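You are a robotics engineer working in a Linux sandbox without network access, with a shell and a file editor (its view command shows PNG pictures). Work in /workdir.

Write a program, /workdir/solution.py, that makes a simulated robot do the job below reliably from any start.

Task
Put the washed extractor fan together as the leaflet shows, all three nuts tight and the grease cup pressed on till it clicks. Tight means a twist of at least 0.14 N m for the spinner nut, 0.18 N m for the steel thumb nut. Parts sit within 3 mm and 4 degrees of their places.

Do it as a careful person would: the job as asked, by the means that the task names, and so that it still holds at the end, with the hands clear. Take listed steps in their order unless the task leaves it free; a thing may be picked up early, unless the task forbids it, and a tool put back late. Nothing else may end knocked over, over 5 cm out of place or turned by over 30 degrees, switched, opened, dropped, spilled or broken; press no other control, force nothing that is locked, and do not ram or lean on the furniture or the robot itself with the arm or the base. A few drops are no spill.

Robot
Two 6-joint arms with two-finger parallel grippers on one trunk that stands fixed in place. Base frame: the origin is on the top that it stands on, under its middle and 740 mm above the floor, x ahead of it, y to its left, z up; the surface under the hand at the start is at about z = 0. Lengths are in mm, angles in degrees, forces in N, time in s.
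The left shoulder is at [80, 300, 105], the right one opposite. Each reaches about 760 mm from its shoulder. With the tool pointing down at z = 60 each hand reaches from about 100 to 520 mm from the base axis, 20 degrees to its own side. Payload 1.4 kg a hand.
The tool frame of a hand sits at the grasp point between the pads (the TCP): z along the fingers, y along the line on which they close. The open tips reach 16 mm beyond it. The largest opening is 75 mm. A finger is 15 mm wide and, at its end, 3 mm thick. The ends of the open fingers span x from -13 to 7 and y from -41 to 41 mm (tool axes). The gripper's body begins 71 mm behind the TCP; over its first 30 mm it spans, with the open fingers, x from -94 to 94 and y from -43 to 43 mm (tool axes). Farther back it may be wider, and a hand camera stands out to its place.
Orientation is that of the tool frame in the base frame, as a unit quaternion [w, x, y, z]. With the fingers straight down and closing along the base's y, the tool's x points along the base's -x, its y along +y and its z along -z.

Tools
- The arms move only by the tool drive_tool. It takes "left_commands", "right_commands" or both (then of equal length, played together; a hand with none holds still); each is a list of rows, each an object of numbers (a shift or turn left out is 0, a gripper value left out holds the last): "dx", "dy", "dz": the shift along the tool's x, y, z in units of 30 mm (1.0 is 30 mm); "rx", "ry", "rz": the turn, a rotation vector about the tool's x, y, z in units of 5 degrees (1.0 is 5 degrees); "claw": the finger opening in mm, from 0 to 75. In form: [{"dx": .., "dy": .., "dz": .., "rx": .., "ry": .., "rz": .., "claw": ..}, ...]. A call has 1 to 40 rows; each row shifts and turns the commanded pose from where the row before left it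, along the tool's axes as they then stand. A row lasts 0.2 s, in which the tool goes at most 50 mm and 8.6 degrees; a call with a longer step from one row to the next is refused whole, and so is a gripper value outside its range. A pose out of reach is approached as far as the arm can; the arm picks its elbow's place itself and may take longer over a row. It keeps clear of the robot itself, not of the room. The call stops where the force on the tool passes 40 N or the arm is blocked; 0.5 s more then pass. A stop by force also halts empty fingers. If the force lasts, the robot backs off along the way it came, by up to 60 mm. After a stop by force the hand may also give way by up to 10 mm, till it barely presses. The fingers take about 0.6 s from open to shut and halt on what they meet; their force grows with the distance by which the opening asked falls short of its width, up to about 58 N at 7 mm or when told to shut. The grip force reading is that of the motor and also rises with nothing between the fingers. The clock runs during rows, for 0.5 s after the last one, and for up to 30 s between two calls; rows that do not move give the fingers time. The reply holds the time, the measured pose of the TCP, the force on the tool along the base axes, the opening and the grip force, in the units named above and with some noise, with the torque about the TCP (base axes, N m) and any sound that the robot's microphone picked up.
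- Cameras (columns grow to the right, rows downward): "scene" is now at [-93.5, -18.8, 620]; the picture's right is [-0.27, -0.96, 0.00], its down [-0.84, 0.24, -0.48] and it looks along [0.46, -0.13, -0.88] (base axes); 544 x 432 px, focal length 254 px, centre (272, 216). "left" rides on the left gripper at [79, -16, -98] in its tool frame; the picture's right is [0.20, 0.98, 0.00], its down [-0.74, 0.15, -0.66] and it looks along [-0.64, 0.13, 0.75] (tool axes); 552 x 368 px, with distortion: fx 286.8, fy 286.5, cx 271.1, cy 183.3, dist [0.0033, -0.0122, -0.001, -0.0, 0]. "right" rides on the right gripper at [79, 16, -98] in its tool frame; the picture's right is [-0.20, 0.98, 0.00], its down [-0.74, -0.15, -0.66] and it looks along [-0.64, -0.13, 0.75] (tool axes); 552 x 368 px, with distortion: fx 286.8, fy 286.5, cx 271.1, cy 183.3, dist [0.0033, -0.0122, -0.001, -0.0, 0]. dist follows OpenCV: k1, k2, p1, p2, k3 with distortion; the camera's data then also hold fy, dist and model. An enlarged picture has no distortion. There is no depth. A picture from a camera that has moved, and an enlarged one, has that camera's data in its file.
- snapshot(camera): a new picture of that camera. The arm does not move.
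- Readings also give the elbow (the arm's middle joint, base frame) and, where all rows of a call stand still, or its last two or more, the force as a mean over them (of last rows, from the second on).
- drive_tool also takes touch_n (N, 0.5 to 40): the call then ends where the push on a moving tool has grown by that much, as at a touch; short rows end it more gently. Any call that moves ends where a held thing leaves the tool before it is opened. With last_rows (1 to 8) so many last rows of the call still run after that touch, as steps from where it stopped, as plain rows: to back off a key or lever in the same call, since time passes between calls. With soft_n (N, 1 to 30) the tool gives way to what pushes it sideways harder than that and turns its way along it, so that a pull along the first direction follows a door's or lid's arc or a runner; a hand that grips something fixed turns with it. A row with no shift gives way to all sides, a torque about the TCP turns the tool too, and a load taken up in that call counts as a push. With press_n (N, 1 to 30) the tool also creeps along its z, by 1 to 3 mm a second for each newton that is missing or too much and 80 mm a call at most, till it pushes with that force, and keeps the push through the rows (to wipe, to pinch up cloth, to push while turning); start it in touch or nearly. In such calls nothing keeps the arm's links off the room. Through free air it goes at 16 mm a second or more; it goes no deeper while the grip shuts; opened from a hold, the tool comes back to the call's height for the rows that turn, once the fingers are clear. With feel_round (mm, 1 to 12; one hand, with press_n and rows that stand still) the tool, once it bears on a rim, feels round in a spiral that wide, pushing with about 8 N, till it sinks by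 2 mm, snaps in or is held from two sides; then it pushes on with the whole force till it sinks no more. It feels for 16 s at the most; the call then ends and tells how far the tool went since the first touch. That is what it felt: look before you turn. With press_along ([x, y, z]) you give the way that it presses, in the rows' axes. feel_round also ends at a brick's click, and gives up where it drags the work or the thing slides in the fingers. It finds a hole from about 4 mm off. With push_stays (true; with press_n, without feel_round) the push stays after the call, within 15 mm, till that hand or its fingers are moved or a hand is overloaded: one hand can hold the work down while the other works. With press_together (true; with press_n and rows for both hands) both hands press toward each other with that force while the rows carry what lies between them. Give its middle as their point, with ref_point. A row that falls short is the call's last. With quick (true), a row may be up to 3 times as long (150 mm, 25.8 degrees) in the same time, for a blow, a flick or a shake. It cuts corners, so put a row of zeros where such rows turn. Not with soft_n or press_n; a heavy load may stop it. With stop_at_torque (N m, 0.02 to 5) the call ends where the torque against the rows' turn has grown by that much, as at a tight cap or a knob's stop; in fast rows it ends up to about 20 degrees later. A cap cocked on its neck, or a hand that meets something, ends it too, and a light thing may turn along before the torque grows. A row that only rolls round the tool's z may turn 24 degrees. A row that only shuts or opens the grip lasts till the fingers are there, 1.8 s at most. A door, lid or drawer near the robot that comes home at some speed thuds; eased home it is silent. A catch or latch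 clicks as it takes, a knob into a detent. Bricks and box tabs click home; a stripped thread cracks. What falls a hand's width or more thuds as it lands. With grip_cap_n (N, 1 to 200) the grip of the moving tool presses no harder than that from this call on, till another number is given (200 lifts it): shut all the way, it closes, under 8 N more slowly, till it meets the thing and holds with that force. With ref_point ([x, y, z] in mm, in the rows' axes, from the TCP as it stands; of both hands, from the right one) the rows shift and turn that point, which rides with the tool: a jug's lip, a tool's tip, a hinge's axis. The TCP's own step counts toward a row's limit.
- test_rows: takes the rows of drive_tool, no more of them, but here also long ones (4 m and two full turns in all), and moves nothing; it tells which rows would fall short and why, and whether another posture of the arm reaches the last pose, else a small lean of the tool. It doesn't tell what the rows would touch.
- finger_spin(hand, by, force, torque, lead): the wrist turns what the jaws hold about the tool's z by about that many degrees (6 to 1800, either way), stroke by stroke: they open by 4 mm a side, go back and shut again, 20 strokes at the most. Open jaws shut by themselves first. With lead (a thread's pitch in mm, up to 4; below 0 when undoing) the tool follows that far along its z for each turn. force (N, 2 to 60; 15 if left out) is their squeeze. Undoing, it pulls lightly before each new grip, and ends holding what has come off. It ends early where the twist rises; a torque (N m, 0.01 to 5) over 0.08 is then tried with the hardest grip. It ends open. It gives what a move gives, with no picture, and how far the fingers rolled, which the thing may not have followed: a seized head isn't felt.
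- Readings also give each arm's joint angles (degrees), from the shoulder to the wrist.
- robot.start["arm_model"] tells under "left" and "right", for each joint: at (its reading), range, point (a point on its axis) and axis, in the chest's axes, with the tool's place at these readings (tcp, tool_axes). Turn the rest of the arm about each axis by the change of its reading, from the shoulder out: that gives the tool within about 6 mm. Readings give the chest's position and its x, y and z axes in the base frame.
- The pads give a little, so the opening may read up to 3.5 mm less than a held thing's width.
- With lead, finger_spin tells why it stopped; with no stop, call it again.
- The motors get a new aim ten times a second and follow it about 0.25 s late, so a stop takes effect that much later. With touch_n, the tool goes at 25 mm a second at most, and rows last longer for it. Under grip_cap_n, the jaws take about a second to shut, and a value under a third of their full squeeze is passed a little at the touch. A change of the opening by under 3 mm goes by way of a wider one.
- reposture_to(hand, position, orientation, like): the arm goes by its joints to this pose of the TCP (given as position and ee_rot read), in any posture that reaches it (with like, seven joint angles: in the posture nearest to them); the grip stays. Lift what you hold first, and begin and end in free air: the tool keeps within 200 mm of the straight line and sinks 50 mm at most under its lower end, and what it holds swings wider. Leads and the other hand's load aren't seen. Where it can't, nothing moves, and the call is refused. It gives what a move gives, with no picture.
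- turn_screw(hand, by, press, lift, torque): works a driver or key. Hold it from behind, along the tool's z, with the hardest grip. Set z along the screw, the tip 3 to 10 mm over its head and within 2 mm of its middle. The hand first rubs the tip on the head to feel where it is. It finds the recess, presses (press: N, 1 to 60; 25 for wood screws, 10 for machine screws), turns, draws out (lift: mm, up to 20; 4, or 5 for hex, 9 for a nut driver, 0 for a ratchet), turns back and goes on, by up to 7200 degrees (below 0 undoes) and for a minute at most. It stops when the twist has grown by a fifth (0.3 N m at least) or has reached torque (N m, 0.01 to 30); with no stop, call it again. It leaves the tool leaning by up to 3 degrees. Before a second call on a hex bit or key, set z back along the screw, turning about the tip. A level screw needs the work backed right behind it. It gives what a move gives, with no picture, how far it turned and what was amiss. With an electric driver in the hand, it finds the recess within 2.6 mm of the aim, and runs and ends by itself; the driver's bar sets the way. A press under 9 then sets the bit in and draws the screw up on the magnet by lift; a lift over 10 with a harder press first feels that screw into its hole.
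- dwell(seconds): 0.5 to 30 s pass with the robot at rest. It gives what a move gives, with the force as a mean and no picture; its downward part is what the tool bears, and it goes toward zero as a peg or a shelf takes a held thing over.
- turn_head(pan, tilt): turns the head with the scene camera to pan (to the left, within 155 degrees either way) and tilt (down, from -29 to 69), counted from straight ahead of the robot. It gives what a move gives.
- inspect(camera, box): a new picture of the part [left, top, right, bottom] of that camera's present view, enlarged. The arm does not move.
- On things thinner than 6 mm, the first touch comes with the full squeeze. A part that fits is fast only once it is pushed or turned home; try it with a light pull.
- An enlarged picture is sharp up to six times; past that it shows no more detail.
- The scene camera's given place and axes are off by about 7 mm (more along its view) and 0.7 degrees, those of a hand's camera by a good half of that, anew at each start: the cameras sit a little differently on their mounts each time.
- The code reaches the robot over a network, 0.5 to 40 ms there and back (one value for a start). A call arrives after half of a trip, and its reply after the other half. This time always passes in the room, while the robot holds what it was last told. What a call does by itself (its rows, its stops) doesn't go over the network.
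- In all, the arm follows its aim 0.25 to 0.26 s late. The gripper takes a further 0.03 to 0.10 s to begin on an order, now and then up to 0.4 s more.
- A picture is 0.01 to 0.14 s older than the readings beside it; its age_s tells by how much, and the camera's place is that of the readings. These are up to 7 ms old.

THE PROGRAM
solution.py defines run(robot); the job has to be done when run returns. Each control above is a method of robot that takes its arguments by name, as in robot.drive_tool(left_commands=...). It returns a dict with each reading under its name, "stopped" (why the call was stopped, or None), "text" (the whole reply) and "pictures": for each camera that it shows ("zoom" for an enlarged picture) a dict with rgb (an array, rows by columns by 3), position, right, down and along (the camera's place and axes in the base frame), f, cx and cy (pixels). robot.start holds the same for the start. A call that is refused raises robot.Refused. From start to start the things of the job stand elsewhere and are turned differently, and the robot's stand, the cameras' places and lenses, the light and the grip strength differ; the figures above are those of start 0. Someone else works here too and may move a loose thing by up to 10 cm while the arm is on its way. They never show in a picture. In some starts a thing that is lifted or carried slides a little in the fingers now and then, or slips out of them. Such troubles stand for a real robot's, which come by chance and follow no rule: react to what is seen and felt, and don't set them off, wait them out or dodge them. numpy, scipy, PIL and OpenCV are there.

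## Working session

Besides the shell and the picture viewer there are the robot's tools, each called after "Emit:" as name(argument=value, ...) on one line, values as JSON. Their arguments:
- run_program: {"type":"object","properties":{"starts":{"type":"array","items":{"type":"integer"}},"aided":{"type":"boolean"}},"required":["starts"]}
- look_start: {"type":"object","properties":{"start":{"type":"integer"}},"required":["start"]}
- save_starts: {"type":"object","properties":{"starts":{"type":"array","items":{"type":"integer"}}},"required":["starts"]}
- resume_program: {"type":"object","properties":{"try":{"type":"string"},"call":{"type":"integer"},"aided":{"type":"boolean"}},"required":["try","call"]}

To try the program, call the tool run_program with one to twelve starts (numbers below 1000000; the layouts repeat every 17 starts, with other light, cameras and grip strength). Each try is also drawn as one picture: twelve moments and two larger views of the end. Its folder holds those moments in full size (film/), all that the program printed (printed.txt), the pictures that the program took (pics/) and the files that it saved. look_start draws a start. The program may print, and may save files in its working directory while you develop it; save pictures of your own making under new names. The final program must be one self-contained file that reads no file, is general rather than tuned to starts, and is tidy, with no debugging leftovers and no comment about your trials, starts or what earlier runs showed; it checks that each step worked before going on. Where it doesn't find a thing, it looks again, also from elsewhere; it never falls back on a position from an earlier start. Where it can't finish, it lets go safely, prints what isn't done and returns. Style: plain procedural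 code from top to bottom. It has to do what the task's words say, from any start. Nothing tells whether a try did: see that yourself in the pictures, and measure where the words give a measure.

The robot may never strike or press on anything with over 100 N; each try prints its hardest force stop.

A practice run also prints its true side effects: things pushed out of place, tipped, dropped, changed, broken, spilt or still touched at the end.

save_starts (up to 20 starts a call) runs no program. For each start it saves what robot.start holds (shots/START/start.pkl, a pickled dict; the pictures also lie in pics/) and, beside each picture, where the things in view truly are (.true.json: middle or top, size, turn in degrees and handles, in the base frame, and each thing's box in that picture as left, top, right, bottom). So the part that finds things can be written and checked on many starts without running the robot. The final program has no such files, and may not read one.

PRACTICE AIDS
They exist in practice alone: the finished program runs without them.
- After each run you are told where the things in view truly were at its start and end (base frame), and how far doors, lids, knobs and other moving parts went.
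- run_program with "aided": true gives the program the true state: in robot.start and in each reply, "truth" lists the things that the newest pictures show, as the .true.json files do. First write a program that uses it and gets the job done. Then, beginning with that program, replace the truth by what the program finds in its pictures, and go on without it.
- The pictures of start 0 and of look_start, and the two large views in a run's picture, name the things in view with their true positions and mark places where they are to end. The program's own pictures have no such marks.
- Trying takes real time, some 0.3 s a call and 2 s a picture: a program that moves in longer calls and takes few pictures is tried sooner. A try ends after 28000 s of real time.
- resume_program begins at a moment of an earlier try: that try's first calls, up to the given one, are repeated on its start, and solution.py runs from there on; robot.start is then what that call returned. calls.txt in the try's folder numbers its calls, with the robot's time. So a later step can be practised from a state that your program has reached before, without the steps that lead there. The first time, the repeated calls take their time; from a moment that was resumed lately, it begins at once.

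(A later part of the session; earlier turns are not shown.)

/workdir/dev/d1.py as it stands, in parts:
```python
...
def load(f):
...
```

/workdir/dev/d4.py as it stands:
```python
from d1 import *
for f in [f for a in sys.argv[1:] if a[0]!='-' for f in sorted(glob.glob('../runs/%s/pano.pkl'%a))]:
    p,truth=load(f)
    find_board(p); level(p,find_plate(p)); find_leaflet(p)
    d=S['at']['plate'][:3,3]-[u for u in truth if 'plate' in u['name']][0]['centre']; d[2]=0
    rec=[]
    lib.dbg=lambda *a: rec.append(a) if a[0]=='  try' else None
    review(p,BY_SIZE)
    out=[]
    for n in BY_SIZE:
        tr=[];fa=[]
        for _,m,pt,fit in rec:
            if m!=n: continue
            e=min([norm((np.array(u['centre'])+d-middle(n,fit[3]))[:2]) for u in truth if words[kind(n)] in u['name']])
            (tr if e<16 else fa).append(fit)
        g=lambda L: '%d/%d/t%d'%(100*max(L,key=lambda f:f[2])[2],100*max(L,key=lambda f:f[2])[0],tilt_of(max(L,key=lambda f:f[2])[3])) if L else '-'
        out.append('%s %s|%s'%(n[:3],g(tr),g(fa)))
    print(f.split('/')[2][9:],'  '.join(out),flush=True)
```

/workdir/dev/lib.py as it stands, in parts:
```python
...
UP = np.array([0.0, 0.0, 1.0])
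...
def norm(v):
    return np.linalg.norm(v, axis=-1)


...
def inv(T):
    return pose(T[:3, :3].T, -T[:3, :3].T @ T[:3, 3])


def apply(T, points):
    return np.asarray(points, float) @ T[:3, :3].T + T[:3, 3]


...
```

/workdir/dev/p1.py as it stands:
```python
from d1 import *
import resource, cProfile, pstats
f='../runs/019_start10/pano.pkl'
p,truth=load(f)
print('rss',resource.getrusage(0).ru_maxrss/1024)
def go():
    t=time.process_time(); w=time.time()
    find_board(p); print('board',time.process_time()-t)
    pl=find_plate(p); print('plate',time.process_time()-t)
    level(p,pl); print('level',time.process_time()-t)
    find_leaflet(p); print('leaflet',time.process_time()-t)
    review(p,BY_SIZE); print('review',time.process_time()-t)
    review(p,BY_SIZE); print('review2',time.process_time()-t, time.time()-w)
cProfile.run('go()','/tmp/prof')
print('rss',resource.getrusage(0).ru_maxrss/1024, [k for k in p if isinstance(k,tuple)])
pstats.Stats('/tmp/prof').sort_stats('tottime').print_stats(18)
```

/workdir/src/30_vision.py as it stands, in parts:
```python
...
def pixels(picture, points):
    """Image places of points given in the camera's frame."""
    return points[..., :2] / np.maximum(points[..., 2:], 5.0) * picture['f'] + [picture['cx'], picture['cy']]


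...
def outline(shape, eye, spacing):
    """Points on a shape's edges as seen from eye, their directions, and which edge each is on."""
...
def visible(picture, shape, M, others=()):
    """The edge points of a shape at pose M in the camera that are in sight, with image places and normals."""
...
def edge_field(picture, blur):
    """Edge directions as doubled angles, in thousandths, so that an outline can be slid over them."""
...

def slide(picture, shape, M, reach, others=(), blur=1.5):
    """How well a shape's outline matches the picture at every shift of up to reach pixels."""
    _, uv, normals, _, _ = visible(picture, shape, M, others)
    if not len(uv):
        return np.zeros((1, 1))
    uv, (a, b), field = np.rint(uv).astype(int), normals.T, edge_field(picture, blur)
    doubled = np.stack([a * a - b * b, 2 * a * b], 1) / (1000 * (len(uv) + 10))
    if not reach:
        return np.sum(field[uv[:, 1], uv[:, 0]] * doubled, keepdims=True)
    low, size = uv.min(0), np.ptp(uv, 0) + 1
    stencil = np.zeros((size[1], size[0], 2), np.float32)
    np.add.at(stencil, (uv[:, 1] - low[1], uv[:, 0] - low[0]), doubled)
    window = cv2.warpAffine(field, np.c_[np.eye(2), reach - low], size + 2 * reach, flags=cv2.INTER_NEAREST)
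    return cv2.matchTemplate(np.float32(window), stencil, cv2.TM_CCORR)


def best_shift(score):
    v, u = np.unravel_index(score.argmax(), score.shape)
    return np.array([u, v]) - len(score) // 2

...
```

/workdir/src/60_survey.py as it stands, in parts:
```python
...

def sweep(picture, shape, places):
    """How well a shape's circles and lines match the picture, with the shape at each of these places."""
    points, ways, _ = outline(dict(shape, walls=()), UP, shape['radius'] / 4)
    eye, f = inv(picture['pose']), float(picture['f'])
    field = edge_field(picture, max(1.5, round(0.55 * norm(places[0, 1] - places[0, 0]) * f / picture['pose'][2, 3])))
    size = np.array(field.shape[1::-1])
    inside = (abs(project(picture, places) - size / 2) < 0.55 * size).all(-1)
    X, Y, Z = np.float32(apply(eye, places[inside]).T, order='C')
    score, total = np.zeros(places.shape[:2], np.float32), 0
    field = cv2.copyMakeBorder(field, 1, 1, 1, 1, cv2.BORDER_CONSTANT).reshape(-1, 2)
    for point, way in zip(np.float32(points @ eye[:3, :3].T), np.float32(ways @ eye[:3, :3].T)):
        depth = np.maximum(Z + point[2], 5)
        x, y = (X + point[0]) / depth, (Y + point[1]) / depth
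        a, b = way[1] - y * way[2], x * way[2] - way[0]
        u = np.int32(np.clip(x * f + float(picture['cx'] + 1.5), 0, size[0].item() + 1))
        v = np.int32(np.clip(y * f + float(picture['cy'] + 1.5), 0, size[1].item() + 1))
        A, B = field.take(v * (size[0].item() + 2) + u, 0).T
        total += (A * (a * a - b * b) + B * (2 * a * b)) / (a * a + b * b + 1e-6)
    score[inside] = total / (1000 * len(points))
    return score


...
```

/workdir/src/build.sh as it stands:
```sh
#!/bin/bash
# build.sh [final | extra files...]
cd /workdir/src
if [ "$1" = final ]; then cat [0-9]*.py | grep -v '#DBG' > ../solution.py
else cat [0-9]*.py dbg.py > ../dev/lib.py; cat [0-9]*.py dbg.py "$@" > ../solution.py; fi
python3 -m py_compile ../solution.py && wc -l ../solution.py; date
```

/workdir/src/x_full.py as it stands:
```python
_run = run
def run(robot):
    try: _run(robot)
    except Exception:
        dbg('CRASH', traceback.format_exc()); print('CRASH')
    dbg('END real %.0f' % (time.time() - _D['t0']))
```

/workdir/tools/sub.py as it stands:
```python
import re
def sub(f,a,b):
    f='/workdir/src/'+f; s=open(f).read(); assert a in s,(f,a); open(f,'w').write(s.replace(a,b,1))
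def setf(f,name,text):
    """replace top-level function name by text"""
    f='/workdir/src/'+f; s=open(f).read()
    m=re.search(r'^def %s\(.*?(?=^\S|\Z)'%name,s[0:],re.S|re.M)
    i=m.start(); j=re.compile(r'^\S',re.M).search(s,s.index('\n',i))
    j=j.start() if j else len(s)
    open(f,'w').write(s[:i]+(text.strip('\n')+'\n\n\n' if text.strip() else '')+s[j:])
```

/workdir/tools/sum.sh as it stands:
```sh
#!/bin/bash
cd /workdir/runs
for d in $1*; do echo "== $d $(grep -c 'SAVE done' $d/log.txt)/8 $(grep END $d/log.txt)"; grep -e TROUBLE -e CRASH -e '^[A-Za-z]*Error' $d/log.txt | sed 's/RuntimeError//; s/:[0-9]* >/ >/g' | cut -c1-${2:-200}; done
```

```bash
cd /workdir/dev; cat > e.py <<'E'
from sub import *
setf('60_survey.py','sweep','''
def sweep(picture, shape, places):
    """How well a shape's circles and lines match the picture, with the shape at each of these places."""
    points, ways, _ = outline(dict(shape, walls=()), UP, shape['radius'] / 4)
    eye, (f, cx, cy) = inv(picture['pose']), np.float32([picture['f'], picture['cx'], picture['cy']])
    field = edge_field(picture, max(1.5, round(0.55 * norm(places[0, 1] - places[0, 0]) * f / picture['pose'][2, 3])))
    X, Y, Z = cv2.split(np.float32(apply(eye, places)))
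    score = 0
    for point, way in zip(np.float32(points @ eye[:3, :3].T), np.float32(ways @ eye[:3, :3].T)):
        depth = np.maximum(Z + point[2], 5)
        x, y = (X + point[0]) / depth, (Y + point[1]) / depth
        a, b = way[1] - y * way[2], x * way[2] - way[0]
        A, B = cv2.split(cv2.remap(field, x * f + cx, y * f + cy, cv2.INTER_NEAREST))
        score += (A * (a * a - b * b) + B * (2 * a * b)) / (a * a + b * b + 1e-6)
    return score / (1000 * len(points))
''')
E
PYTHONPATH=../tools python3 e.py; ../src/build.sh x_full.py; python3 - <<'E'
import pickle,glob
for f in glob.glob('/workdir/runs/01[789]*/pano.pkl'):
    t=pickle.load(open(f,'rb')); [t[0].pop(k,None) for k in ('gx','gy')]; pickle.dump(t,open(f,'wb'))
E
python3 p1.py 2>&1 | cut -c1-150; python3 d4.py '019_start1*' > /tmp/after.txt; paste -d'\n' /tmp/before.txt /tmp/after.txt
```

```text
1914 ../solution.py
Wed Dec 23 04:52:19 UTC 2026
rss 176.7265625
board 0.517032121
plate 9.705297225
level 10.15753076
leaflet 10.73640376
review 35.516427057
review2 35.871013204 33.429354190826416
rss 212.390625 []
Wed Dec 23 04:52:57 2026    /tmp/prof

         4944923 function calls in 33.430 seconds

   Ordered by: internal time
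   List reduced from 244 to 18 due to restriction <18>

   ncalls  tottime  percall  cumtime  percall filename:lineno(function)
     1805   10.014    0.006   10.014    0.006 {matchTemplate}
       16    4.222    0.264    8.506    0.532 /workdir/dev/lib.py:1085(sweep)
     9338    4.038    0.000    4.038    0.000 {remap}
     3185    1.075    0.000    3.749    0.001 /workdir/dev/lib.py:387(outline)
   156127    0.966    0.000    0.966    0.000 {method 'reduce' of 'numpy.ufunc' objects}
    15120    0.913    0.000    1.964    0.000 /workdir/dev/lib.py:407(hidden)
     1805    0.889    0.000    0.889    0.000 {warpAffine}
      167    0.737    0.004    6.552    0.039 /workdir/dev/lib.py:453(align)
    60384    0.653    0.000    0.653    0.000 /workdir/dev/lib.py:418(<genexpr>)
     1364    0.565    0.000    1.696    0.001 /workdir/dev/lib.py:438(edges_near)
     1144    0.476    0.000    0.476    0.000 {split}
     3169    0.466    0.000    6.986    0.002 /workdir/dev/lib.py:422(visible)
       41    0.396    0.010    0.396    0.010 {filter2D}
    36093    0.370    0.000    0.382    0.000 /workdir/dev/lib.py:92(apply)
    61899    0.339    0.000    0.677    0.000 /workdir/dev/lib.py:88(inv)
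       18    0.331    0.018    0.331    0.018 {GaussianBlur}
     1805    0.316    0.000   16.228    0.009 /workdir/dev/lib.py:506(slide)


1 cow 58/94/t0|-5/41/t4  gua 136/96/t0|-46/14/t4  whe 52/92/t0|-4/39/t2  cup 89/93/t0|-13/34/t0  spa 89/91/t0|-  spi 93/93/t1|19/59/t172  thu 75/86/t0|-5/39/t1  thu 70/86/t0|-5/39/t1
1 cow 58/94/t0|-5/42/t4  gua 136/96/t0|-46/18/t3  whe 52/92/t0|-4/39/t2  cup 89/93/t0|-13/30/t2  spa 89/91/t0|-  spi 93/93/t1|19/59/t172  thu 75/86/t0|-5/39/t1  thu 70/86/t0|-5/39/t1
10 cow 57/94/t0|-10/37/t2  gua 136/94/t0|-22/18/t1  whe 57/95/t0|-1/42/t3  cup 89/94/t1|14/44/t82  spa 95/96/t0|-  spi 82/89/t0|4/47/t1  thu 81/86/t0|30/91/t42  thu 79/90/t0|30/91/t42
10 cow 56/94/t0|-11/37/t5  gua 136/94/t0|-22/15/t1  whe 58/95/t0|0/43/t3  cup 89/94/t1|15/44/t82  spa 95/96/t0|-  spi 82/89/t0|4/47/t1  thu 81/86/t0|14/75/t44  thu 79/90/t0|30/91/t42
11 cow 60/97/t3|-11/35/t5  gua 131/95/t0|-46/15/t2  whe 57/93/t0|0/48/t1  cup 79/89/t0|-13/35/t0  spa 92/91/t0|-7/37/t0  spi 66/93/t25|5/43/t91  thu 73/86/t0|14/64/t45  thu 66/80/t0|45/91/t45
11 cow 60/97/t3|-11/35/t5  gua 131/95/t0|-46/15/t2  whe 57/93/t0|-1/47/t1  cup 79/89/t0|-14/33/t1  spa 92/91/t0|-6/37/t0  spi 66/93/t25|3/60/t178  thu 73/84/t0|45/91/t45  thu 66/80/t0|45/91/t45
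14 cow 61/94/t5|-5/41/t4  gua 121/94/t0|-2/27/t2  whe 67/90/t0|-19/27/t1  cup 87/94/t0|16/49/t94  spa 81/89/t0|-  spi 69/86/t0|8/54/t4  thu 67/92/t0|-8/26/t0  thu 59/90/t1|-8/26/t0
14 cow 61/94/t5|-6/41/t4  gua 121/94/t0|-3/26/t2  whe 67/90/t0|-19/27/t1  cup 87/94/t0|16/49/t94  spa 85/91/t0|-  spi 69/86/t0|8/54/t4  thu 67/92/t0|-8/35/t0  thu 59/90/t1|0/30/t92
15 cow 68/97/t4|-4/32/t1  gua 131/94/t0|-40/20/t1  whe 63/92/t0|-17/25/t2  cup 80/90/t0|-5/36/t0  spa 82/91/t0|-  spi 88/97/t1|21/57/t89  thu 86/97/t46|22/75/t92  thu 67/84/t45|22/75/t92
15 cow 68/97/t4|-5/32/t1  gua 131/94/t0|-40/19/t1  whe 63/92/t0|-18/24/t2  cup 80/90/t0|-7/35/t0  spa 82/91/t0|-  spi 88/97/t1|20/57/t89  thu 86/97/t46|20/73/t92  thu 67/84/t45|20/73/t92
16 cow 61/95/t0|-6/44/t7  gua 133/92/t0|-42/18/t1  whe 55/91/t0|-18/22/t3  cup 85/90/t0|-8/36/t1  spa 84/91/t0|-  spi 88/89/t0|4/41/t89  thu 70/88/t1|18/63/t92  thu 61/77/t0|18/63/t92
16 cow 61/96/t0|-6/44/t7  gua 133/92/t0|-42/19/t1  whe 55/91/t0|-18/22/t3  cup 85/90/t0|-9/34/t1  spa 84/91/t0|-  spi 88/89/t0|1/50/t0  thu 70/88/t1|18/63/t92  thu 61/77/t0|18/63/t92
```

```bash
cd /workdir/dev; cat > e.py <<'E'
from sub import *
setf('30_vision.py','slide','''
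def slide(picture, shape, M, reach, others=(), blur=1.5):
    """How well a shape's outline matches the picture at every shift of up to reach pixels."""
    _, uv, normals, _, _ = visible(picture, shape, M, others)
    size = 2 * reach + 1
    if not len(uv):
        return np.zeros((size, size))
    low, (a, b) = np.rint(uv.min(0)), normals.T
    u, v = np.rint(uv - low).astype(int).T
    doubled = np.float32(np.stack([a * a - b * b, 2 * a * b], 1) / (1000 * (len(uv) + 10)))
    window = cv2.warpAffine(edge_field(picture, blur), np.c_[np.eye(2), reach - low],
                            (u.max() + size, v.max() + size), flags=cv2.INTER_NEAREST)
    if reach < 20:
        patches = np.lib.stride_tricks.sliding_window_view(window, (size, size), (0, 1))[v, u]
        return np.tensordot(doubled, patches, 2)
    stencil = np.zeros((v.max() + 1, u.max() + 1, 2), np.float32)
    np.add.at(stencil, (v, u), doubled)
    return cv2.matchTemplate(np.float32(window), stencil, cv2.TM_CCORR)
''')
E
PYTHONPATH=../tools python3 e.py; ../src/build.sh x_full.py; python3 p1.py 2>&1 | cut -c1-150 | head -22; python3 d4.py '019_start1[01]'
```

```text
1917 ../solution.py
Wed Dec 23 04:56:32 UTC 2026
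rss 176.87890625
board 0.5573964040000001
plate 5.8065074800000005
level 7.101359036000001
leaflet 8.207528383
review 48.144368823
review2 49.087079797 46.22740864753723
rss 212.7109375 []
Wed Dec 23 04:57:19 2026    /tmp/prof

         5040404 function calls in 46.228 seconds

   Ordered by: internal time
   List reduced from 257 to 18 due to restriction <18>

   ncalls  tottime  percall  cumtime  percall filename:lineno(function)
       16    7.920    0.495   14.292    0.893 /workdir/dev/lib.py:1088(sweep)
     9338    6.819    0.001    6.819    0.001 {remap}
    15120    2.079    0.000    4.255    0.000 /workdir/dev/lib.py:407(hidden)
     3185    1.927    0.001    6.688    0.002 /workdir/dev/lib.py:387(outline)
      167    1.613    0.010   15.132    0.091 /workdir/dev/lib.py:453(align)
   157936    1.507    0.000    1.507    0.000 {method 'reduce' of 'numpy.ufunc' objects}
10 cow 56/94/t0|-11/37/t5  gua 136/94/t0|-22/15/t1  whe 58/95/t0|0/43/t3  cup 89/94/t1|15/44/t82  spa 95/96/t0|-  spi 82/89/t0|4/47/t1  thu 81/86/t0|14/75/t44  thu 79/90/t0|30/91/t42
11 cow 60/97/t3|-11/35/t5  gua 131/95/t0|-46/15/t2  whe 57/93/t0|-1/47/t1  cup 79/89/t0|-14/33/t1  spa 92/91/t0|-6/37/t0  spi 66/93/t25|3/60/t178  thu 73/84/t0|45/91/t45  thu 66/80/t0|45/91/t45
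```

Emit:
run_program(starts=[1,3,5,7,11,15], aided=true)

```text
start 1: the program ran to its end; ended at 1442 s after 1145 calls; force stops 0; side effects: hf cup is still touched; picture: runs/020_start1/film.png
truly, at the start (base frame, mm): fan motor plate middle [236.0, 86.0, 68.0], turned 125.0 degrees; shaft spacer middle [489.0, -44.0, 13.0], turned 13.0 degrees; fan wheel middle [295.0, 505.0, 24.0], turned 171.0 degrees; fan cowl middle [478.0, 481.0, 53.0], turned 1.0 degrees; wire guard middle [389.0, -281.0, 18.0], turned -2.0 degrees; spinner nut middle [430.0, 7.0, 18.0], turned 13.0 degrees; steel thumb nut middle [120.0, -179.0, 8.0], turned 39.0 degrees; steel thumb nut middle [248.0, -319.0, 16.0], turned -80.0 degrees; grease cup middle [427.0, 274.0, 24.0], turned 91.0 degrees; blue prep board middle [338.0, 112.0, 4.0], turned -90.0 degrees; fan leaflet middle [627.0, 129.0, 133.0], turned -92.0 degrees
truly, at the end (base frame, mm): fan motor plate middle [236.0, 86.0, 68.0], turned 125.0 degrees; fan wheel middle [238.0, 90.0, 70.0], turned 80.0 degrees; fan cowl middle [237.0, 85.0, 65.0], turned -73.0 degrees; wire guard middle [236.0, 86.0, 120.0], turned 125.0 degrees; steel thumb nut middle [293.0, 5.0, 123.0], turned -25.0 degrees; steel thumb nut middle [179.0, 167.0, 123.0], turned -22.0 degrees; grease cup middle [236.0, 86.0, 131.0], turned 107.0 degrees; blue prep board middle [338.0, 112.0, 4.0], turned -90.0 degrees; fan leaflet middle [627.0, 129.0, 133.0], turned -92.0 degrees
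Fitted: spacer.
Fitted: wheel.
Fitted: spinner.
Fitted: cowl.
Fitted: guard.
Fitted: thumb 1.
Mishap: the left arm fell short.
Mishap: the thumb 2 is not where it was.
Fitted: thumb 2.
Mishap: the cup does not click.
Mishap: the cup does not click.
Mishap: the cup does not click.
Mishap: the cup does not click.
Mishap: the cup does not click.
Mishap: the cup does not click.
CRASH

start 3: the program ran to its end; ended at 1447 s after 1146 calls; force stops 0; side effects: hf cup is still touched; picture: runs/020_start3/film.png
truly, at the start (base frame, mm): fan motor plate middle [225.0, 101.0, 66.0], turned 167.0 degrees; shaft spacer middle [390.0, 174.0, 13.0], turned -90.0 degrees; fan wheel middle [226.0, 335.0, 24.0], turned 81.0 degrees; fan cowl middle [325.0, 524.0, 53.0], turned -167.0 degrees; wire guard middle [445.0, -262.0, 18.0], turned -59.0 degrees; spinner nut middle [200.0, -133.0, 18.0], turned 29.0 degrees; steel thumb nut middle [416.0, 60.0, 16.0], turned 43.0 degrees; steel thumb nut middle [124.0, -160.0, 8.0], turned 88.0 degrees; grease cup middle [496.0, 370.0, 24.0], turned -80.0 degrees; blue prep board middle [338.0, 112.0, 4.0], turned -90.0 degrees; fan leaflet middle [623.0, 112.0, 133.0], turned -90.0 degrees
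truly, at the end (base frame, mm): fan motor plate middle [224.0, 102.0, 66.0], turned 167.0 degrees; fan wheel middle [226.0, 106.0, 68.0], turned 69.0 degrees; fan cowl middle [225.0, 101.0, 63.0], turned 109.0 degrees; wire guard middle [224.0, 103.0, 118.0], turned -13.0 degrees; steel thumb nut middle [127.0, 125.0, 118.0], turned -50.0 degrees; steel thumb nut middle [319.0, 80.0, 123.0], turned 66.0 degrees; grease cup middle [223.0, 103.0, 129.0], turned -93.0 degrees; blue prep board middle [338.0, 112.0, 4.0], turned -90.0 degrees; fan leaflet middle [623.0, 112.0, 133.0], turned -90.0 degrees
Fitted: spacer.
Fitted: wheel.
Fitted: spinner.
Fitted: cowl.
Fitted: guard.
Mishap: the plate has moved.
Fitted: thumb 1.
Mishap: the left arm fell short.
Mishap: the left arm fell short.
Mishap: the left arm fell short.
Mishap: the plate has moved.
Fitted: thumb 2.
Mishap: the cup does not click.
Mishap: the cup does not click.
Mishap: the cup does not click.
CRASH

start 5: the program ran to its end; ended at 1453 s after 1220 calls; force stops 0; side effects: hf cup is still touched; picture: runs/020_start5/film.png
truly, at the start (base frame, mm): fan motor plate middle [302.0, 271.0, 68.0], turned 92.0 degrees; shaft spacer middle [168.0, 225.0, 13.0], turned -55.0 degrees; fan wheel middle [174.0, 512.0, 24.0], turned 54.0 degrees; fan cowl middle [458.0, 616.0, 53.0], turned 119.0 degrees; wire guard middle [419.0, -95.0, 18.0], turned 90.0 degrees; spinner nut middle [439.0, 225.0, 18.0], turned 17.0 degrees; steel thumb nut middle [288.0, -157.0, 16.0], turned -94.0 degrees; steel thumb nut middle [173.0, 96.0, 16.0], turned -120.0 degrees; grease cup middle [332.0, 444.0, 24.0], turned -161.0 degrees; blue prep board middle [322.0, 255.0, 4.0], turned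 -87.0 degrees; fan leaflet middle [623.0, 227.0, 133.0], turned -88.0 degrees; orange t-shirt middle [284.0, -642.0, 10.0], its own corners (two of the hem, then the upper outer ends) [[492.0, -809.0, 2.0], [489.0, -501.0, 14.0], [261.0, -527.0, 12.0], [259.0, -774.0, 4.0]], the middle of its top edge [83.0, -627.0, 13.0], 63% lying open
truly, at the end (base frame, mm): fan motor plate middle [301.0, 271.0, 68.0], turned 92.0 degrees; fan wheel middle [306.0, 269.0, 70.0], turned -19.0 degrees; fan cowl middle [302.0, 272.0, 65.0], turned 99.0 degrees; wire guard middle [300.0, 271.0, 120.0], turned 92.0 degrees; spinner nut middle [301.0, 271.0, 97.0], turned -36.0 degrees; steel thumb nut middle [304.0, 172.0, 123.0], turned -61.0 degrees; steel thumb nut middle [299.0, 370.0, 123.0], turned -98.0 degrees; grease cup middle [300.0, 271.0, 131.0], turned -173.0 degrees; blue prep board middle [322.0, 256.0, 4.0], turned -87.0 degrees; fan leaflet middle [623.0, 227.0, 133.0], turned -88.0 degrees
Fitted: spacer.
Fitted: wheel.
Fitted: spinner.
Mishap: the cowl is not where it was.
Fitted: cowl.
Fitted: guard.
Mishap: the plate has moved.
Fitted: thumb 1.
Fitted: thumb 2.
Mishap: the cup does not click.
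Mishap: the plate has moved.
Mishap: the cup does not click.
Mishap: the cup does not click.
Mishap: the cup does not click.
Mishap: the cup does not click.
CRASH

start 7: the program ran to its end; ended at 1512 s after 1250 calls; force stops 0; side effects: hf cup is still touched; picture: runs/020_start7/film.png
truly, at the start (base frame, mm): fan motor plate middle [369.0, 79.0, 68.0], turned -5.0 degrees; shaft spacer middle [172.0, -20.0, 13.0], turned 112.0 degrees; fan wheel middle [217.0, 318.0, 24.0], turned -35.0 degrees; fan cowl middle [440.0, 505.0, 52.0], turned -91.0 degrees; wire guard middle [433.0, -267.0, 18.0], turned -80.0 degrees; spinner nut middle [420.0, -102.0, 18.0], turned -75.0 degrees; steel thumb nut middle [163.0, 83.0, 16.0], turned 19.0 degrees; steel thumb nut middle [279.0, -241.0, 16.0], turned -38.0 degrees; grease cup middle [442.0, 344.0, 24.0], turned -157.0 degrees; blue prep board middle [321.0, 109.0, 4.0], turned -90.0 degrees; fan leaflet middle [627.0, 123.0, 133.0], turned -87.0 degrees
truly, at the end (base frame, mm): fan motor plate middle [369.0, 80.0, 68.0], turned -5.0 degrees; fan wheel middle [373.0, 77.0, 70.0], turned -27.0 degrees; fan cowl middle [371.0, 79.0, 65.0], turned -164.0 degrees; wire guard middle [370.0, 80.0, 120.0], turned -5.0 degrees; spinner nut middle [369.0, 80.0, 97.0], turned -59.0 degrees; steel thumb nut middle [270.0, 88.0, 123.0], turned 19.0 degrees; steel thumb nut middle [468.0, 72.0, 123.0], turned -24.0 degrees; grease cup middle [370.0, 80.0, 131.0], turned 180.0 degrees; blue prep board middle [321.0, 109.0, 4.0], turned -90.0 degrees; fan leaflet middle [627.0, 123.0, 133.0], turned -87.0 degrees
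Fitted: spacer.
Fitted: wheel.
Fitted: spinner.
Fitted: cowl.
Fitted: guard.
Fitted: thumb 1.
Fitted: thumb 2.
Mishap: the cup does not click.
Mishap: the cup does not click.
Mishap: the cup does not click.
Mishap: the cup does not click.
Mishap: the cup does not click.
Mishap: the cup does not click.
Mishap: the cup does not click.
Mishap: the cup does not click.
CRASH

start 11: the program ran to its end; ended at 1605 s after 1319 calls; force stops 0; side effects: hf cup is still touched; picture: runs/020_start11/film.png
truly, at the start (base frame, mm): fan motor plate middle [338.0, 62.0, 68.0], turned -90.0 degrees; shaft spacer middle [202.0, -190.0, 13.0], turned -54.0 degrees; fan wheel middle [228.0, 349.0, 24.0], turned -88.0 degrees; fan cowl middle [462.0, 497.0, 50.0], turned 28.0 degrees; wire guard middle [424.0, -337.0, 18.0], turned 168.0 degrees; spinner nut middle [171.0, -15.0, 16.0], turned -54.0 degrees; steel thumb nut middle [193.0, -135.0, 16.0], turned -15.0 degrees; steel thumb nut middle [235.0, -353.0, 16.0], turned -170.0 degrees; grease cup middle [440.0, 296.0, 24.0], turned 135.0 degrees; blue prep board middle [338.0, 62.0, 4.0], turned -90.0 degrees; fan leaflet middle [621.0, 101.0, 133.0], turned -91.0 degrees
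truly, at the end (base frame, mm): fan motor plate middle [338.0, 62.0, 68.0], turned -90.0 degrees; fan wheel middle [336.0, 58.0, 70.0], turned -104.0 degrees; fan cowl middle [339.0, 61.0, 65.0], turned -31.0 degrees; wire guard middle [338.0, 61.0, 120.0], turned -90.0 degrees; spinner nut middle [338.0, 62.0, 97.0], turned 19.0 degrees; steel thumb nut middle [338.0, -37.0, 123.0], turned -52.0 degrees; steel thumb nut middle [338.0, 161.0, 123.0], turned -36.0 degrees; grease cup middle [338.0, 61.0, 131.0], turned 106.0 degrees; blue prep board middle [338.0, 62.0, 4.0], turned -90.0 degrees; fan leaflet middle [621.0, 101.0, 133.0], turned -91.0 degrees
Fitted: spacer.
Fitted: wheel.
Fitted: spinner.
Fitted: cowl.
Fitted: guard.
Fitted: thumb 1.
Fitted: thumb 2.
Mishap: the cup does not click.
Mishap: the cup does not click.
Mishap: the cup does not click.
Mishap: the cup does not click.
Mishap: the cup does not click.
Mishap: the plate has moved.
Mishap: the cup does not click.
Mishap: the cup does not click.
CRASH

start 15: the program ran to its end; ended at 1549 s after 1242 calls; force stops 0; side effects: hf cup is still touched; picture: runs/020_start15/film.png
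truly, at the start (base frame, mm): fan motor plate middle [338.0, 112.0, 68.0], turned -90.0 degrees; shaft spacer middle [143.0, 98.0, 5.0], turned -7.0 degrees; fan wheel middle [280.0, 327.0, 24.0], turned -90.0 degrees; fan cowl middle [499.0, 488.0, 52.0], turned -94.0 degrees; wire guard middle [382.0, -271.0, 18.0], turned -72.0 degrees; spinner nut middle [414.0, -61.0, 18.0], turned 13.0 degrees; steel thumb nut middle [169.0, -229.0, 11.0], turned 155.0 degrees; steel thumb nut middle [161.0, 42.0, 11.0], turned 90.0 degrees; grease cup middle [451.0, 320.0, 24.0], turned 174.0 degrees; blue prep board middle [338.0, 112.0, 4.0], turned -90.0 degrees; fan leaflet middle [614.0, 102.0, 133.0], turned -90.0 degrees
truly, at the end (base frame, mm): fan motor plate middle [338.0, 112.0, 68.0], turned -90.0 degrees; fan wheel middle [334.0, 109.0, 70.0], turned -134.0 degrees; fan cowl middle [339.0, 112.0, 65.0], turned -154.0 degrees; wire guard middle [338.0, 111.0, 120.0], turned -90.0 degrees; spinner nut middle [338.0, 112.0, 97.0], turned -11.0 degrees; steel thumb nut middle [338.0, 211.0, 123.0], turned -103.0 degrees; steel thumb nut middle [338.0, 13.0, 123.0], turned -168.0 degrees; grease cup middle [338.0, 111.0, 131.0], turned 166.0 degrees; blue prep board middle [338.0, 112.0, 4.0], turned -90.0 degrees; fan leaflet middle [616.0, 101.0, 133.0], turned -90.0 degrees
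Fitted: spacer.
Fitted: wheel.
Fitted: spinner.
Fitted: cowl.
Fitted: guard.
Fitted: thumb 1.
Mishap: the left arm fell short.
Mishap: the plate has moved.
Fitted: thumb 2.
Mishap: the cup does not click.
Mishap: the cup does not click.
Mishap: the cup does not click.
Mishap: the cup does not click.
Mishap: the cup does not click.
Mishap: the cup does not click.
CRASH
```

```bash
cd /workdir; tools/sum.sh 020 150 | grep -v 'does not click'; grep SAVE runs/020_start7/log.txt | head -30 | tr '\n' ';' | cut -c1-1800; echo; sed -n '/SAVE fetched cup/,/TROUBLE/p' runs/020_start7/log.txt | head -42 | cut -c1-230; grep -h '   !' runs/020_*/log.txt | sed 's/^\[[^]]*\]//; s/[0-9.-]\+/N/g' | sort | uniq -c | sort -rn | cut -c1-260
```

```text
== 020_start1 7/8 [1145 1442s] END real 2379
[653 846s] TROUBLE ('the left arm fell short') fit > fetch > pick > glide > follow > drive:657
[678 869s] TROUBLE ('the thumb 2 is not where it was') fit > fetch > pick > sight:1373
[1145 1442s] CRASH Traceback (most recent call last):
KeyError: 'too many troubles'
== 020_start11 7/8 [1319 1605s] END real 2546
[1191 1477s] TROUBLE ('the plate has moved') fit > put_on > measure:1539
[1319 1605s] CRASH Traceback (most recent call last):
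KeyError: 'too many troubles'
== 020_start15 7/8 [1242 1549s] END real 2395
[696 890s] TROUBLE ('the left arm fell short') fit > fetch > move_nearer > pick > glide > follow > drive:657
[885 1180s] TROUBLE ('the plate has moved') fit > sits > measure:1539
[1242 1549s] CRASH Traceback (most recent call last):
KeyError: 'too many troubles'
== 020_start3 7/8 [1146 1447s] END real 2297
[667 862s] TROUBLE ('the plate has moved') fit > sits > measure:1539
[726 950s] TROUBLE ('the left arm fell short') fit > fetch > pick > glide > follow > drive:657
[752 975s] TROUBLE ('the left arm fell short') fit > fetch > pick > glide > follow > drive:657
[776 998s] TROUBLE ('the left arm fell short') fit > fetch > pick > glide > follow > drive:657
[931 1233s] TROUBLE ('the plate has moved') fit > sits > measure:1539
[1146 1447s] CRASH Traceback (most recent call last):
KeyError: 'too many troubles'
== 020_start5 7/8 [1220 1453s] END real 2338
[378 475s] TROUBLE ('the cowl is not where it was') fit > fetch > pick > sight:1373
[755 910s] TROUBLE ('the plate has moved') fit > sits > measure:1539
[1009 1232s] TROUBLE ('the plate has moved') fit > put_on > measure:1539
[1220 1453s] CRASH Traceback (most recent call last):
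KeyError: 'too many troubles'
== 020_start7 7/8 [1250 1512s] END real 2519
[1250 1512s] CRASH Traceback (most recent call last):
KeyError: 'too many troubles'
[121 135s] SAVE calibrated real 289 cpu 68 rss 232;[148 166s] SAVE fetched spacer real 338 cpu 75 rss 241;[168 188s] SAVE on spacer real 386 cpu 80 rss 241;[175 192s] SAVE placed spacer real 395 cpu 81 rss 241;[175 192s] SAVE done spacer real 395 cpu 81 rss 241;[200 218s] SAVE fetched wheel real 453 cpu 92 rss 243;[220 241s] SAVE on wheel real 493 cpu 99 rss 243;[227 244s] SAVE placed wheel real 500 cpu 100 rss 243;[227 244s] SAVE done wheel real 500 cpu 100 rss 243;[250 268s] SAVE fetched spinner real 538 cpu 107 rss 243;[269 284s] SAVE on spinner real 577 cpu 112 rss 243;[276 288s] SAVE placed spinner real 586 cpu 113 rss 243;[364 462s] SAVE done spinner real 917 cpu 121 rss 243;[388 483s] SAVE fetched cowl real 949 cpu 126 rss 243;[412 508s] SAVE on cowl real 998 cpu 130 rss 243;[419 512s] SAVE placed cowl real 1007 cpu 131 rss 243;[419 512s] SAVE done cowl real 1007 cpu 131 rss 243;[443 543s] SAVE fetched guard real 1072 cpu 150 rss 254;[479 582s] SAVE on guard real 1157 cpu 159 rss 254;[486 586s] SAVE placed guard real 1170 cpu 161 rss 254;[486 586s] SAVE done guard real 1170 cpu 161 rss 254;[510 611s] SAVE fetched thumb 1 real 1213 cpu 169 rss 260;[533 634s] SAVE on thumb 1 real 1245 cpu 173 rss 260;[540 637s] SAVE placed thumb 1 real 1250 cpu 174 rss 260;[660 834s] SAVE done thumb 1 real 1502 cpu 180 rss 260;[686 858s] SAVE fetched thumb 2 real 1526 cpu 186 rss 265;[705 874s] SAVE on thumb 2 real 1553 cpu 191 rss 265;[712 877s] SAVE placed thumb 2 real 1560 cpu 192 rss 265;[812 1059s] SAVE done thumb 2 real 1804 cpu 202 rss 265;[836 1082s] SAVE fetched cup real 1828 cpu 210 rss 272;

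[836 1082s] SAVE fetched cup real 1828 cpu 210 rss 272
[838 1087s] hold cup [ 0.08 -0.02 -0.14  0.03 -0.2   0.01] 0.87 (88.08 88.08 75.26 76.92) 52.60 (((370.00 82.00 177.00) -171.00 1))
[843 1090s] measure cup [ 0.71  0.04 -0.07  0.    0.06 -0.    0.09 -0.07 -0.07  0.04  0.2   0.04] ((0.90 0.70) (0.00 0.00) (0.84 0.67) (0.00 0.00) (0.90 0.44) (0.99 0.10))
[843 1090s]    at P[-0.29  2.66 24.94] z[0.005, -0.002, 1.0] h-9.7 F [ 1.4 -1.6  0.4] M [0.01 0.   0.  ] w 52.60 T (((370.00 82.00 155.00) -171.00 0)) (((369.00 79.00 68.00) -5.00 0))
[846 1094s]    settle 2 [-0.45 -0.24  0.09]
[850 1094s] measure cup [ 0.04  0.09 -0.88 -0.03  0.02  0.01  0.05 -0.01 -0.14 -0.11 -0.11  0.04] ((0.92 0.71) (0.00 0.00) (0.94 0.66) (0.00 0.00) (0.93 0.43) (0.99 0.11))
[850 1094s]    at P[ 0.15  0.47 19.87] z[0.005, 0.006, 1.0] h-9.9 F [-1.   0.2  0.2] M [ 0.03 -0.01 -0.01] w 52.60 T (((370.00 80.00 150.00) -171.00 0)) (((369.00 79.00 68.00) -5.00 0))
[856 1099s]    settle 6 [ 0.03 -0.2   0.37]
[856 1099s]    at P[-0.04  0.2  16.83] z[0.016, 0.016, 1.0] h-9.8 F [ 0.5 -0.6  0.4] M [0.04 0.03 0.01] w 52.60 T (((370.00 80.00 146.00) -171.00 1)) (((369.00 79.00 68.00) -5.00 0))
[857 1101s]    at P[ 0.1   0.71 10.06] z[0.035, 0.007, 0.999] h-9.7 F [-0.1  0.7 -0.7] M [-0.05  0.   -0.03] w 52.60 T (((371.00 81.00 140.00) -170.00 2)) (((369.00 79.00 68.00) -5.00 0))
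[858 1102s]    at P[0.55 1.44 5.49] z[0.015, 0.006, 1.0] h-9.6 F [ 2.5 -1.5  1. ] M [ 0.    0.07 -0.02] w 52.60 T (((371.00 81.00 135.00) -171.00 1)) (((369.00 79.00 68.00) -5.00 0))
[861 1104s]    at P[0.4  1.44 2.76] z[0.005, 0.006, 1.0] h-9.6 F [ 1.2 -1.2  2. ] M [-0.02  0.03  0.03] w 52.60 T (((370.00 81.00 132.00) -171.00 1)) (((369.00 79.00 68.00) -5.00 0))
[861 1104s] SAVE on cup real 1862 cpu 214 rss 272
[862 1106s] press 6
[862 1106s]    at P[0.2  1.26 1.74] z[0.007, 0.007, 1.0] h-9.7 F [ 0.3 -1.1  6. ] M [ 0.03 -0.06  0.  ] w 52.60 T (((370.00 81.00 132.00) -171.00 1)) (((369.00 79.00 68.00) -5.00 0))
[863 1108s] press 9
[863 1108s]    at P[-0.2   1.49  0.8 ] z[0.01, 0.005, 1.0] h-9.7 F [ 0.8 -1.6  7.7] M [ 0.02 -0.09  0.  ] w 52.60 T (((370.00 81.00 132.00) -171.00 1)) (((369.00 79.00 68.00) -5.00 0))
[864 1109s]    ! drive_tool None (heard: snap)
[864 1109s] press 12
[864 1109s]    at P[-0.06  1.35 -0.25] z[0.011, 0.005, 1.0] h-9.6 F [ 0.2 -2.  11.7] M [ 0.45 -0.21  0.01] w 52.60 T (((370.00 80.00 131.00) -171.00 1)) (((369.00 79.00 68.00) -5.00 0))
[865 1111s] press 15
[865 1111s]    at P[-0.16  1.38 -0.78] z[0.012, 0.004, 1.0] h-9.6 F [-0.7 -4.3 13.2] M [ 0.64 -0.32  0.01] w 52.60 T (((370.00 80.00 131.00) -171.00 1)) (((369.00 80.00 68.00) -5.00 0))
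[866 1112s] press 18
[866 1112s]    at P[-0.18  1.83 -1.3 ] z[0.014, 0.001, 1.0] h-9.5 F [-1.2 -1.6 15.9] M [ 0.37 -0.24  0.03] w 52.60 T (((370.00 80.00 131.00) -171.00 0)) (((369.00 80.00 68.00) -5.00 0))
[867 1114s] press 21
[867 1114s]    at P[-0.51  1.97 -1.65] z[0.017, -0.0, 1.0] h-9.5 F [-0.2 -0.7 19.4] M [ 0.18 -0.3  -0.02] w 52.60 T (((370.00 80.00 131.00) -171.00 0)) (((369.00 80.00 68.00) -5.00 0))
[868 1115s] press 24
[868 1115s]    at P[-1.83  2.48 -3.08] z[0.023, -0.003, 1.0] h-9.6 F [-1.  -0.1 22.4] M [ 0.19 -0.28  0.  ] w 52.60 T (((370.00 80.00 131.00) -171.00 0)) (((369.00 80.00 68.00) -5.00 0))
[869 1117s] press 27
[869 1117s]    at P[-2.56  2.91 -5.66] z[0.032, -0.007, 0.999] h-9.6 F [-0.7 -1.6 24.7] M [ 0.18 -0.31 -0.06] w 52.60 T (((370.00 80.00 131.00) -171.00 0)) (((369.00 80.00 68.00) -5.00 0))
[870 1118s] press 30
[870 1118s]    at P[-2.51  3.05 -7.96] z[0.036, -0.011, 0.999] h-9.6 F [-0.9 -2.5 28.1] M [ 0.39 -0.22  0.01] w 52.60 T (((370.00 80.00 131.00) -171.00 0)) (((369.00 80.00 68.00) -5.00 0))
[871 1120s] press 33
[871 1120s]    at P[-2.33  2.78 -8.3 ] z[0.036, -0.01, 0.999] h-9.6 F [ 0.6 -1.  34.4] M [ 0.37 -0.19 -0.01] w 52.60 T (((370.00 80.00 131.00) -171.00 0)) (((369.00 80.00 68.00) -5.00 0))
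[872 1121s] press 36
[872 1121s]    at P[-3.01  2.97 -8.88] z[0.04, -0.012, 0.999] h-9.7 F [-1.4 -0.8 34.8] M [ 0.29 -0.29 -0.03] w 52.60 T (((370.00 80.00 131.00) -171.00 0)) (((369.00 80.00 68.00) -5.00 0))
[872 1121s] TROUBLE RuntimeError('the cup does not click') fit:1747 > press_home:1705
[876 1126s] SAVE fetched cup real 1906 cpu 214 rss 272
[878 1127s] hold cup [-0.49  0.1   0.34 -0.04 -2.83 -0.04] 0.93 (98.77 86.03 87.78 84.92) 52.60 (((373.00 81.00 167.00) -170.00 3))
[883 1130s] measure cup [ 0.02 -0.45 -0.21 -0.01  0.03  0.    0.07 -0.06 -0.01  0.06  0.05  0.04] ((0.91 0.69) (0.00 0.00) (0.89 0.70) (0.00 0.00) (0.92 0.44) (0.99 0.10))
[883 1130s]    at P[ 1.26  0.51 27.76] z[-0.009, 0.001, 1.0] h-10.0 F [ 0.3 -0.3 -0.5] M [-0.01  0.    0.01] w 52.60 T (((371.00 80.00 158.00) -171.00 1)) (((369.00 80.00 68.00) -5.00 0))
[885 1133s]    settle 1 [ 0.29 -0.46 -1.78]
     35     ! drive_tool None (heard: snap)
     29     ! drive_tool None (heard: pop)
      5     ! drive_tool None (left hand out of reach, approached as far as the arm can: row N (row N: the arm would meet the robot's body; short by N mm and N degrees))
      3     ! drive_tool stopped in row N (left hand): the held thing left the tool; the commanded pose is now the measured one (stopped in row N (left hand): the held thing left the tool; the commanded pose is now the measured one)
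      1     ! drive_tool stopped in row N (left hand): the torque grew by the amount asked; the commanded pose is now the measured one (stopped in row N (left hand): the torque grew by the amount asked; the commanded pose is now the measured one)
```

View /workdir/runs/020_start7/film.png

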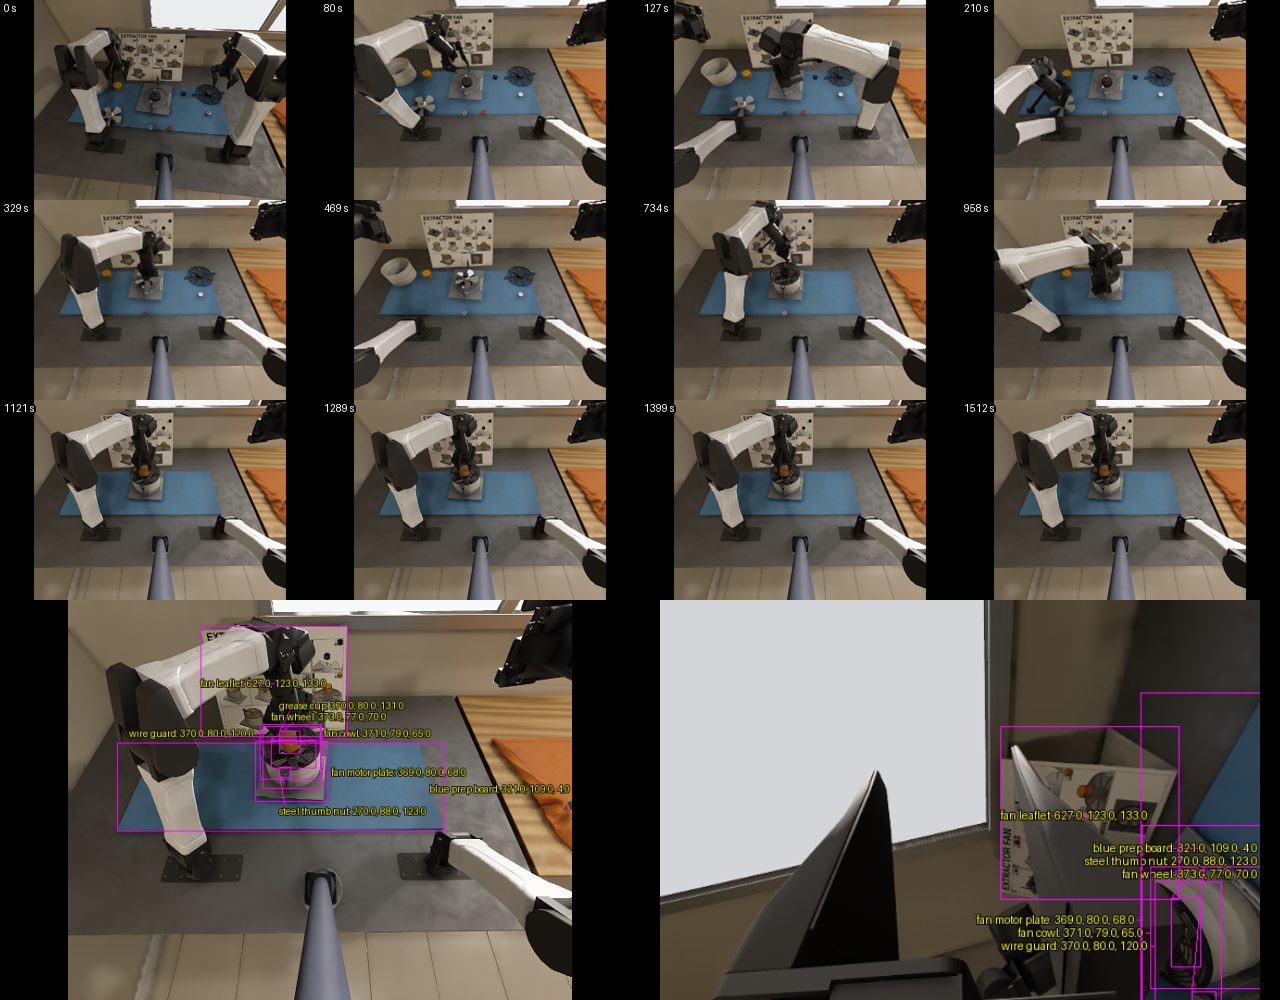

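```bash
cd /workdir; grep -h '\] plate' runs/020_start{3,5,15,11,1,7}/log.txt | cut -c1-220 | head -40; for s in 1 3 15; do grep -B4 'would meet' runs/020_start$s/log.txt | cut -c1-200 | head -12; done
```

```text
[667 862s] plate True (0.90 0.24 149.65) (0.95 0.24 257.92) P[ 0.6  -0.29  0.  ] z[0.003, 0.006, 1.0] h-0.0 (((224.00 101.00 66.00) 167.00 2))
[931 1233s] plate True (0.94 0.28 207.83) (0.94 0.28 299.69) P[ 0.3  -0.08 -0.01] z[0.003, -0.008, 1.0] h-0.1 (((224.00 102.00 66.00) 167.00 2))
[450 537s] plate True (0.68 0.41 145.31) (0.76 0.42 236.27) P[0.09 0.81 0.02] z[-0.004, 0.012, 1.0] h-0.3 (((302.00 271.00 68.00) 92.00 0))
[755 910s] plate True (0.81 0.30 139.88) (0.93 0.29 208.20) P[0.2  0.58 0.02] z[-0.003, 0.006, 1.0] h0.3 (((302.00 271.00 68.00) 92.00 0))
[1009 1232s] plate True (0.87 0.27 134.66) (0.92 0.27 200.04) P[0.17 0.6  0.03] z[0.001, -0.001, 1.0] h-0.1 (((302.00 271.00 68.00) 92.00 0))
[885 1180s] plate True (0.92 0.38 191.49) (0.89 0.39 276.35) P[-0.35 -0.18 -0.  ] z[0.003, 0.003, 1.0] h-0.0 (((338.00 112.00 68.00) -90.00 0))
[1191 1477s] plate True (0.93 0.41 186.05) (0.91 0.41 262.69) P[ 0.39 -0.15  0.  ] z[-0.001, 0.003, 1.0] h-0.2 (((338.00 62.00 68.00) -90.00 0))
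[940 1186s] plate True (0.89 0.35 229.64) (0.93 0.35 316.14) P[-1.37  0.38  0.02] z[-0.012, -0.005, 1.0] h-0.0 (((369.00 80.00 68.00) -5.00 0))
[635 828s] SAVE done thumb 1 real 1498 cpu 182 rss 260
[649 834s] locate thumb 2 (0.94 1.00 0.71 P[ 114.27 -168.69    0.51] z[-0.002, -0.02, 1.0] h-0.0) (((120.00 -179.00 8.00) 39.00 0) ((179.00 167.00 123.00) -23.00 0))
[649 834s] plan thumb 2 left 3.03 P[ 115.04 -164.57   21.55] z[-0.043, -0.235, -0.971] h80.0
[652 844s] sight thumb 2 (0.88 1.00 0.46 P[ 114.9  -170.06    2.51] z[0.003, 0.017, 1.0] h0.0) (((120.00 -179.00 8.00) 39.00 0) ((179.00 167.00 123.00) -23.00 0))
[653 846s]    ! drive_tool None (left hand out of reach, approached as far as the arm can: row 2 (row 2: the arm would meet the robot's body; short by 7.0 mm and 0.0 degrees))
[708 932s] SAVE done thumb 1 real 1632 cpu 187 rss 261
[722 938s] locate thumb 2 (0.94 1.00 0.72 P[ 113.38 -157.78    5.59] z[-0.041, -0.03, 0.999] h-0.0) (((126.00 124.00 117.00) -50.00 2) ((124.00 -160.00 8.00) 88.00 0))
[722 938s] plan thumb 2 left 3.19 P[ 110.43 -155.9    26.32] z[0.152, -0.103, -0.983] h129.5
[725 948s] sight thumb 2 (0.86 1.00 0.53 P[ 116.05 -158.8     6.81] z[-0.012, -0.012, 1.0] h-0.0) (((126.00 124.00 117.00) -50.00 2) ((124.00 -160.00 8.00) 88.00 0))
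[726 950s]    ! drive_tool None (left hand out of reach, approached as far as the arm can: row 4 (row 4: the arm would meet the robot's body; short by 10.0 mm and 0.0 degrees))
--
[746 961s] locate thumb 2 (0.96 1.00 0.76 P[ 112.7  -157.47    7.2 ] z[-0.03, -0.022, 0.999] h-0.0) (((124.00 -160.00 8.00) 88.00 0))
[746 961s] plan thumb 2 left 2.71 P[ 112.64 -154.72   28.04] z[-0.0, -0.149, -0.989] h79.8
[749 970s] sight thumb 2 (0.89 1.00 0.55 P[ 116.94 -159.59    5.63] z[-0.037, -0.0, 0.999] h-0.0) (((124.00 -160.00 8.00) 88.00 0))
[751 973s] sight thumb 2 (0.89 1.00 0.57 P[ 115.8  -159.6     5.42] z[-0.028, 0.009, 1.0] h-0.0) (((124.00 -160.00 8.00) 88.00 0))
[752 975s]    ! drive_tool None (left hand out of reach, approached as far as the arm can: row 2 (row 2: the arm would meet the robot's body; short by 4.0 mm and 0.0 degrees))
--
[692 868s] locate thumb 2 (0.87 1.00 0.69 P[ 181.81 -230.06    6.17] z[-0.718, -0.016, 0.696] h0.0) (((169.00 -229.00 11.00) 155.00 46) ((338.00 13.00 123.00) -168.00 0))
[692 868s] plan thumb 2 None 0 None
[692 868s] move thumb 2 left P[ 6.63 -3.08 25.74] z[-0.707, 0.0, -0.707] h67.8 P[119.73   1.5    2.4 ] z[0.033, -0.188, 0.982] h39.5
[695 888s] sight thumb 2 (0.86 1.00 0.53 P[ 185.37 -229.95    8.22] z[-0.721, 0.02, 0.692] h0.0) (((169.00 -229.00 11.00) 155.00 46) ((338.00 13.00 123.00) -168.00 0))
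[696 890s]    ! drive_tool None (left hand out of reach, approached as far as the arm can: row 3 (row 3: the arm would meet the robot's body; short by 9.0 mm and 1.0 degrees))
```

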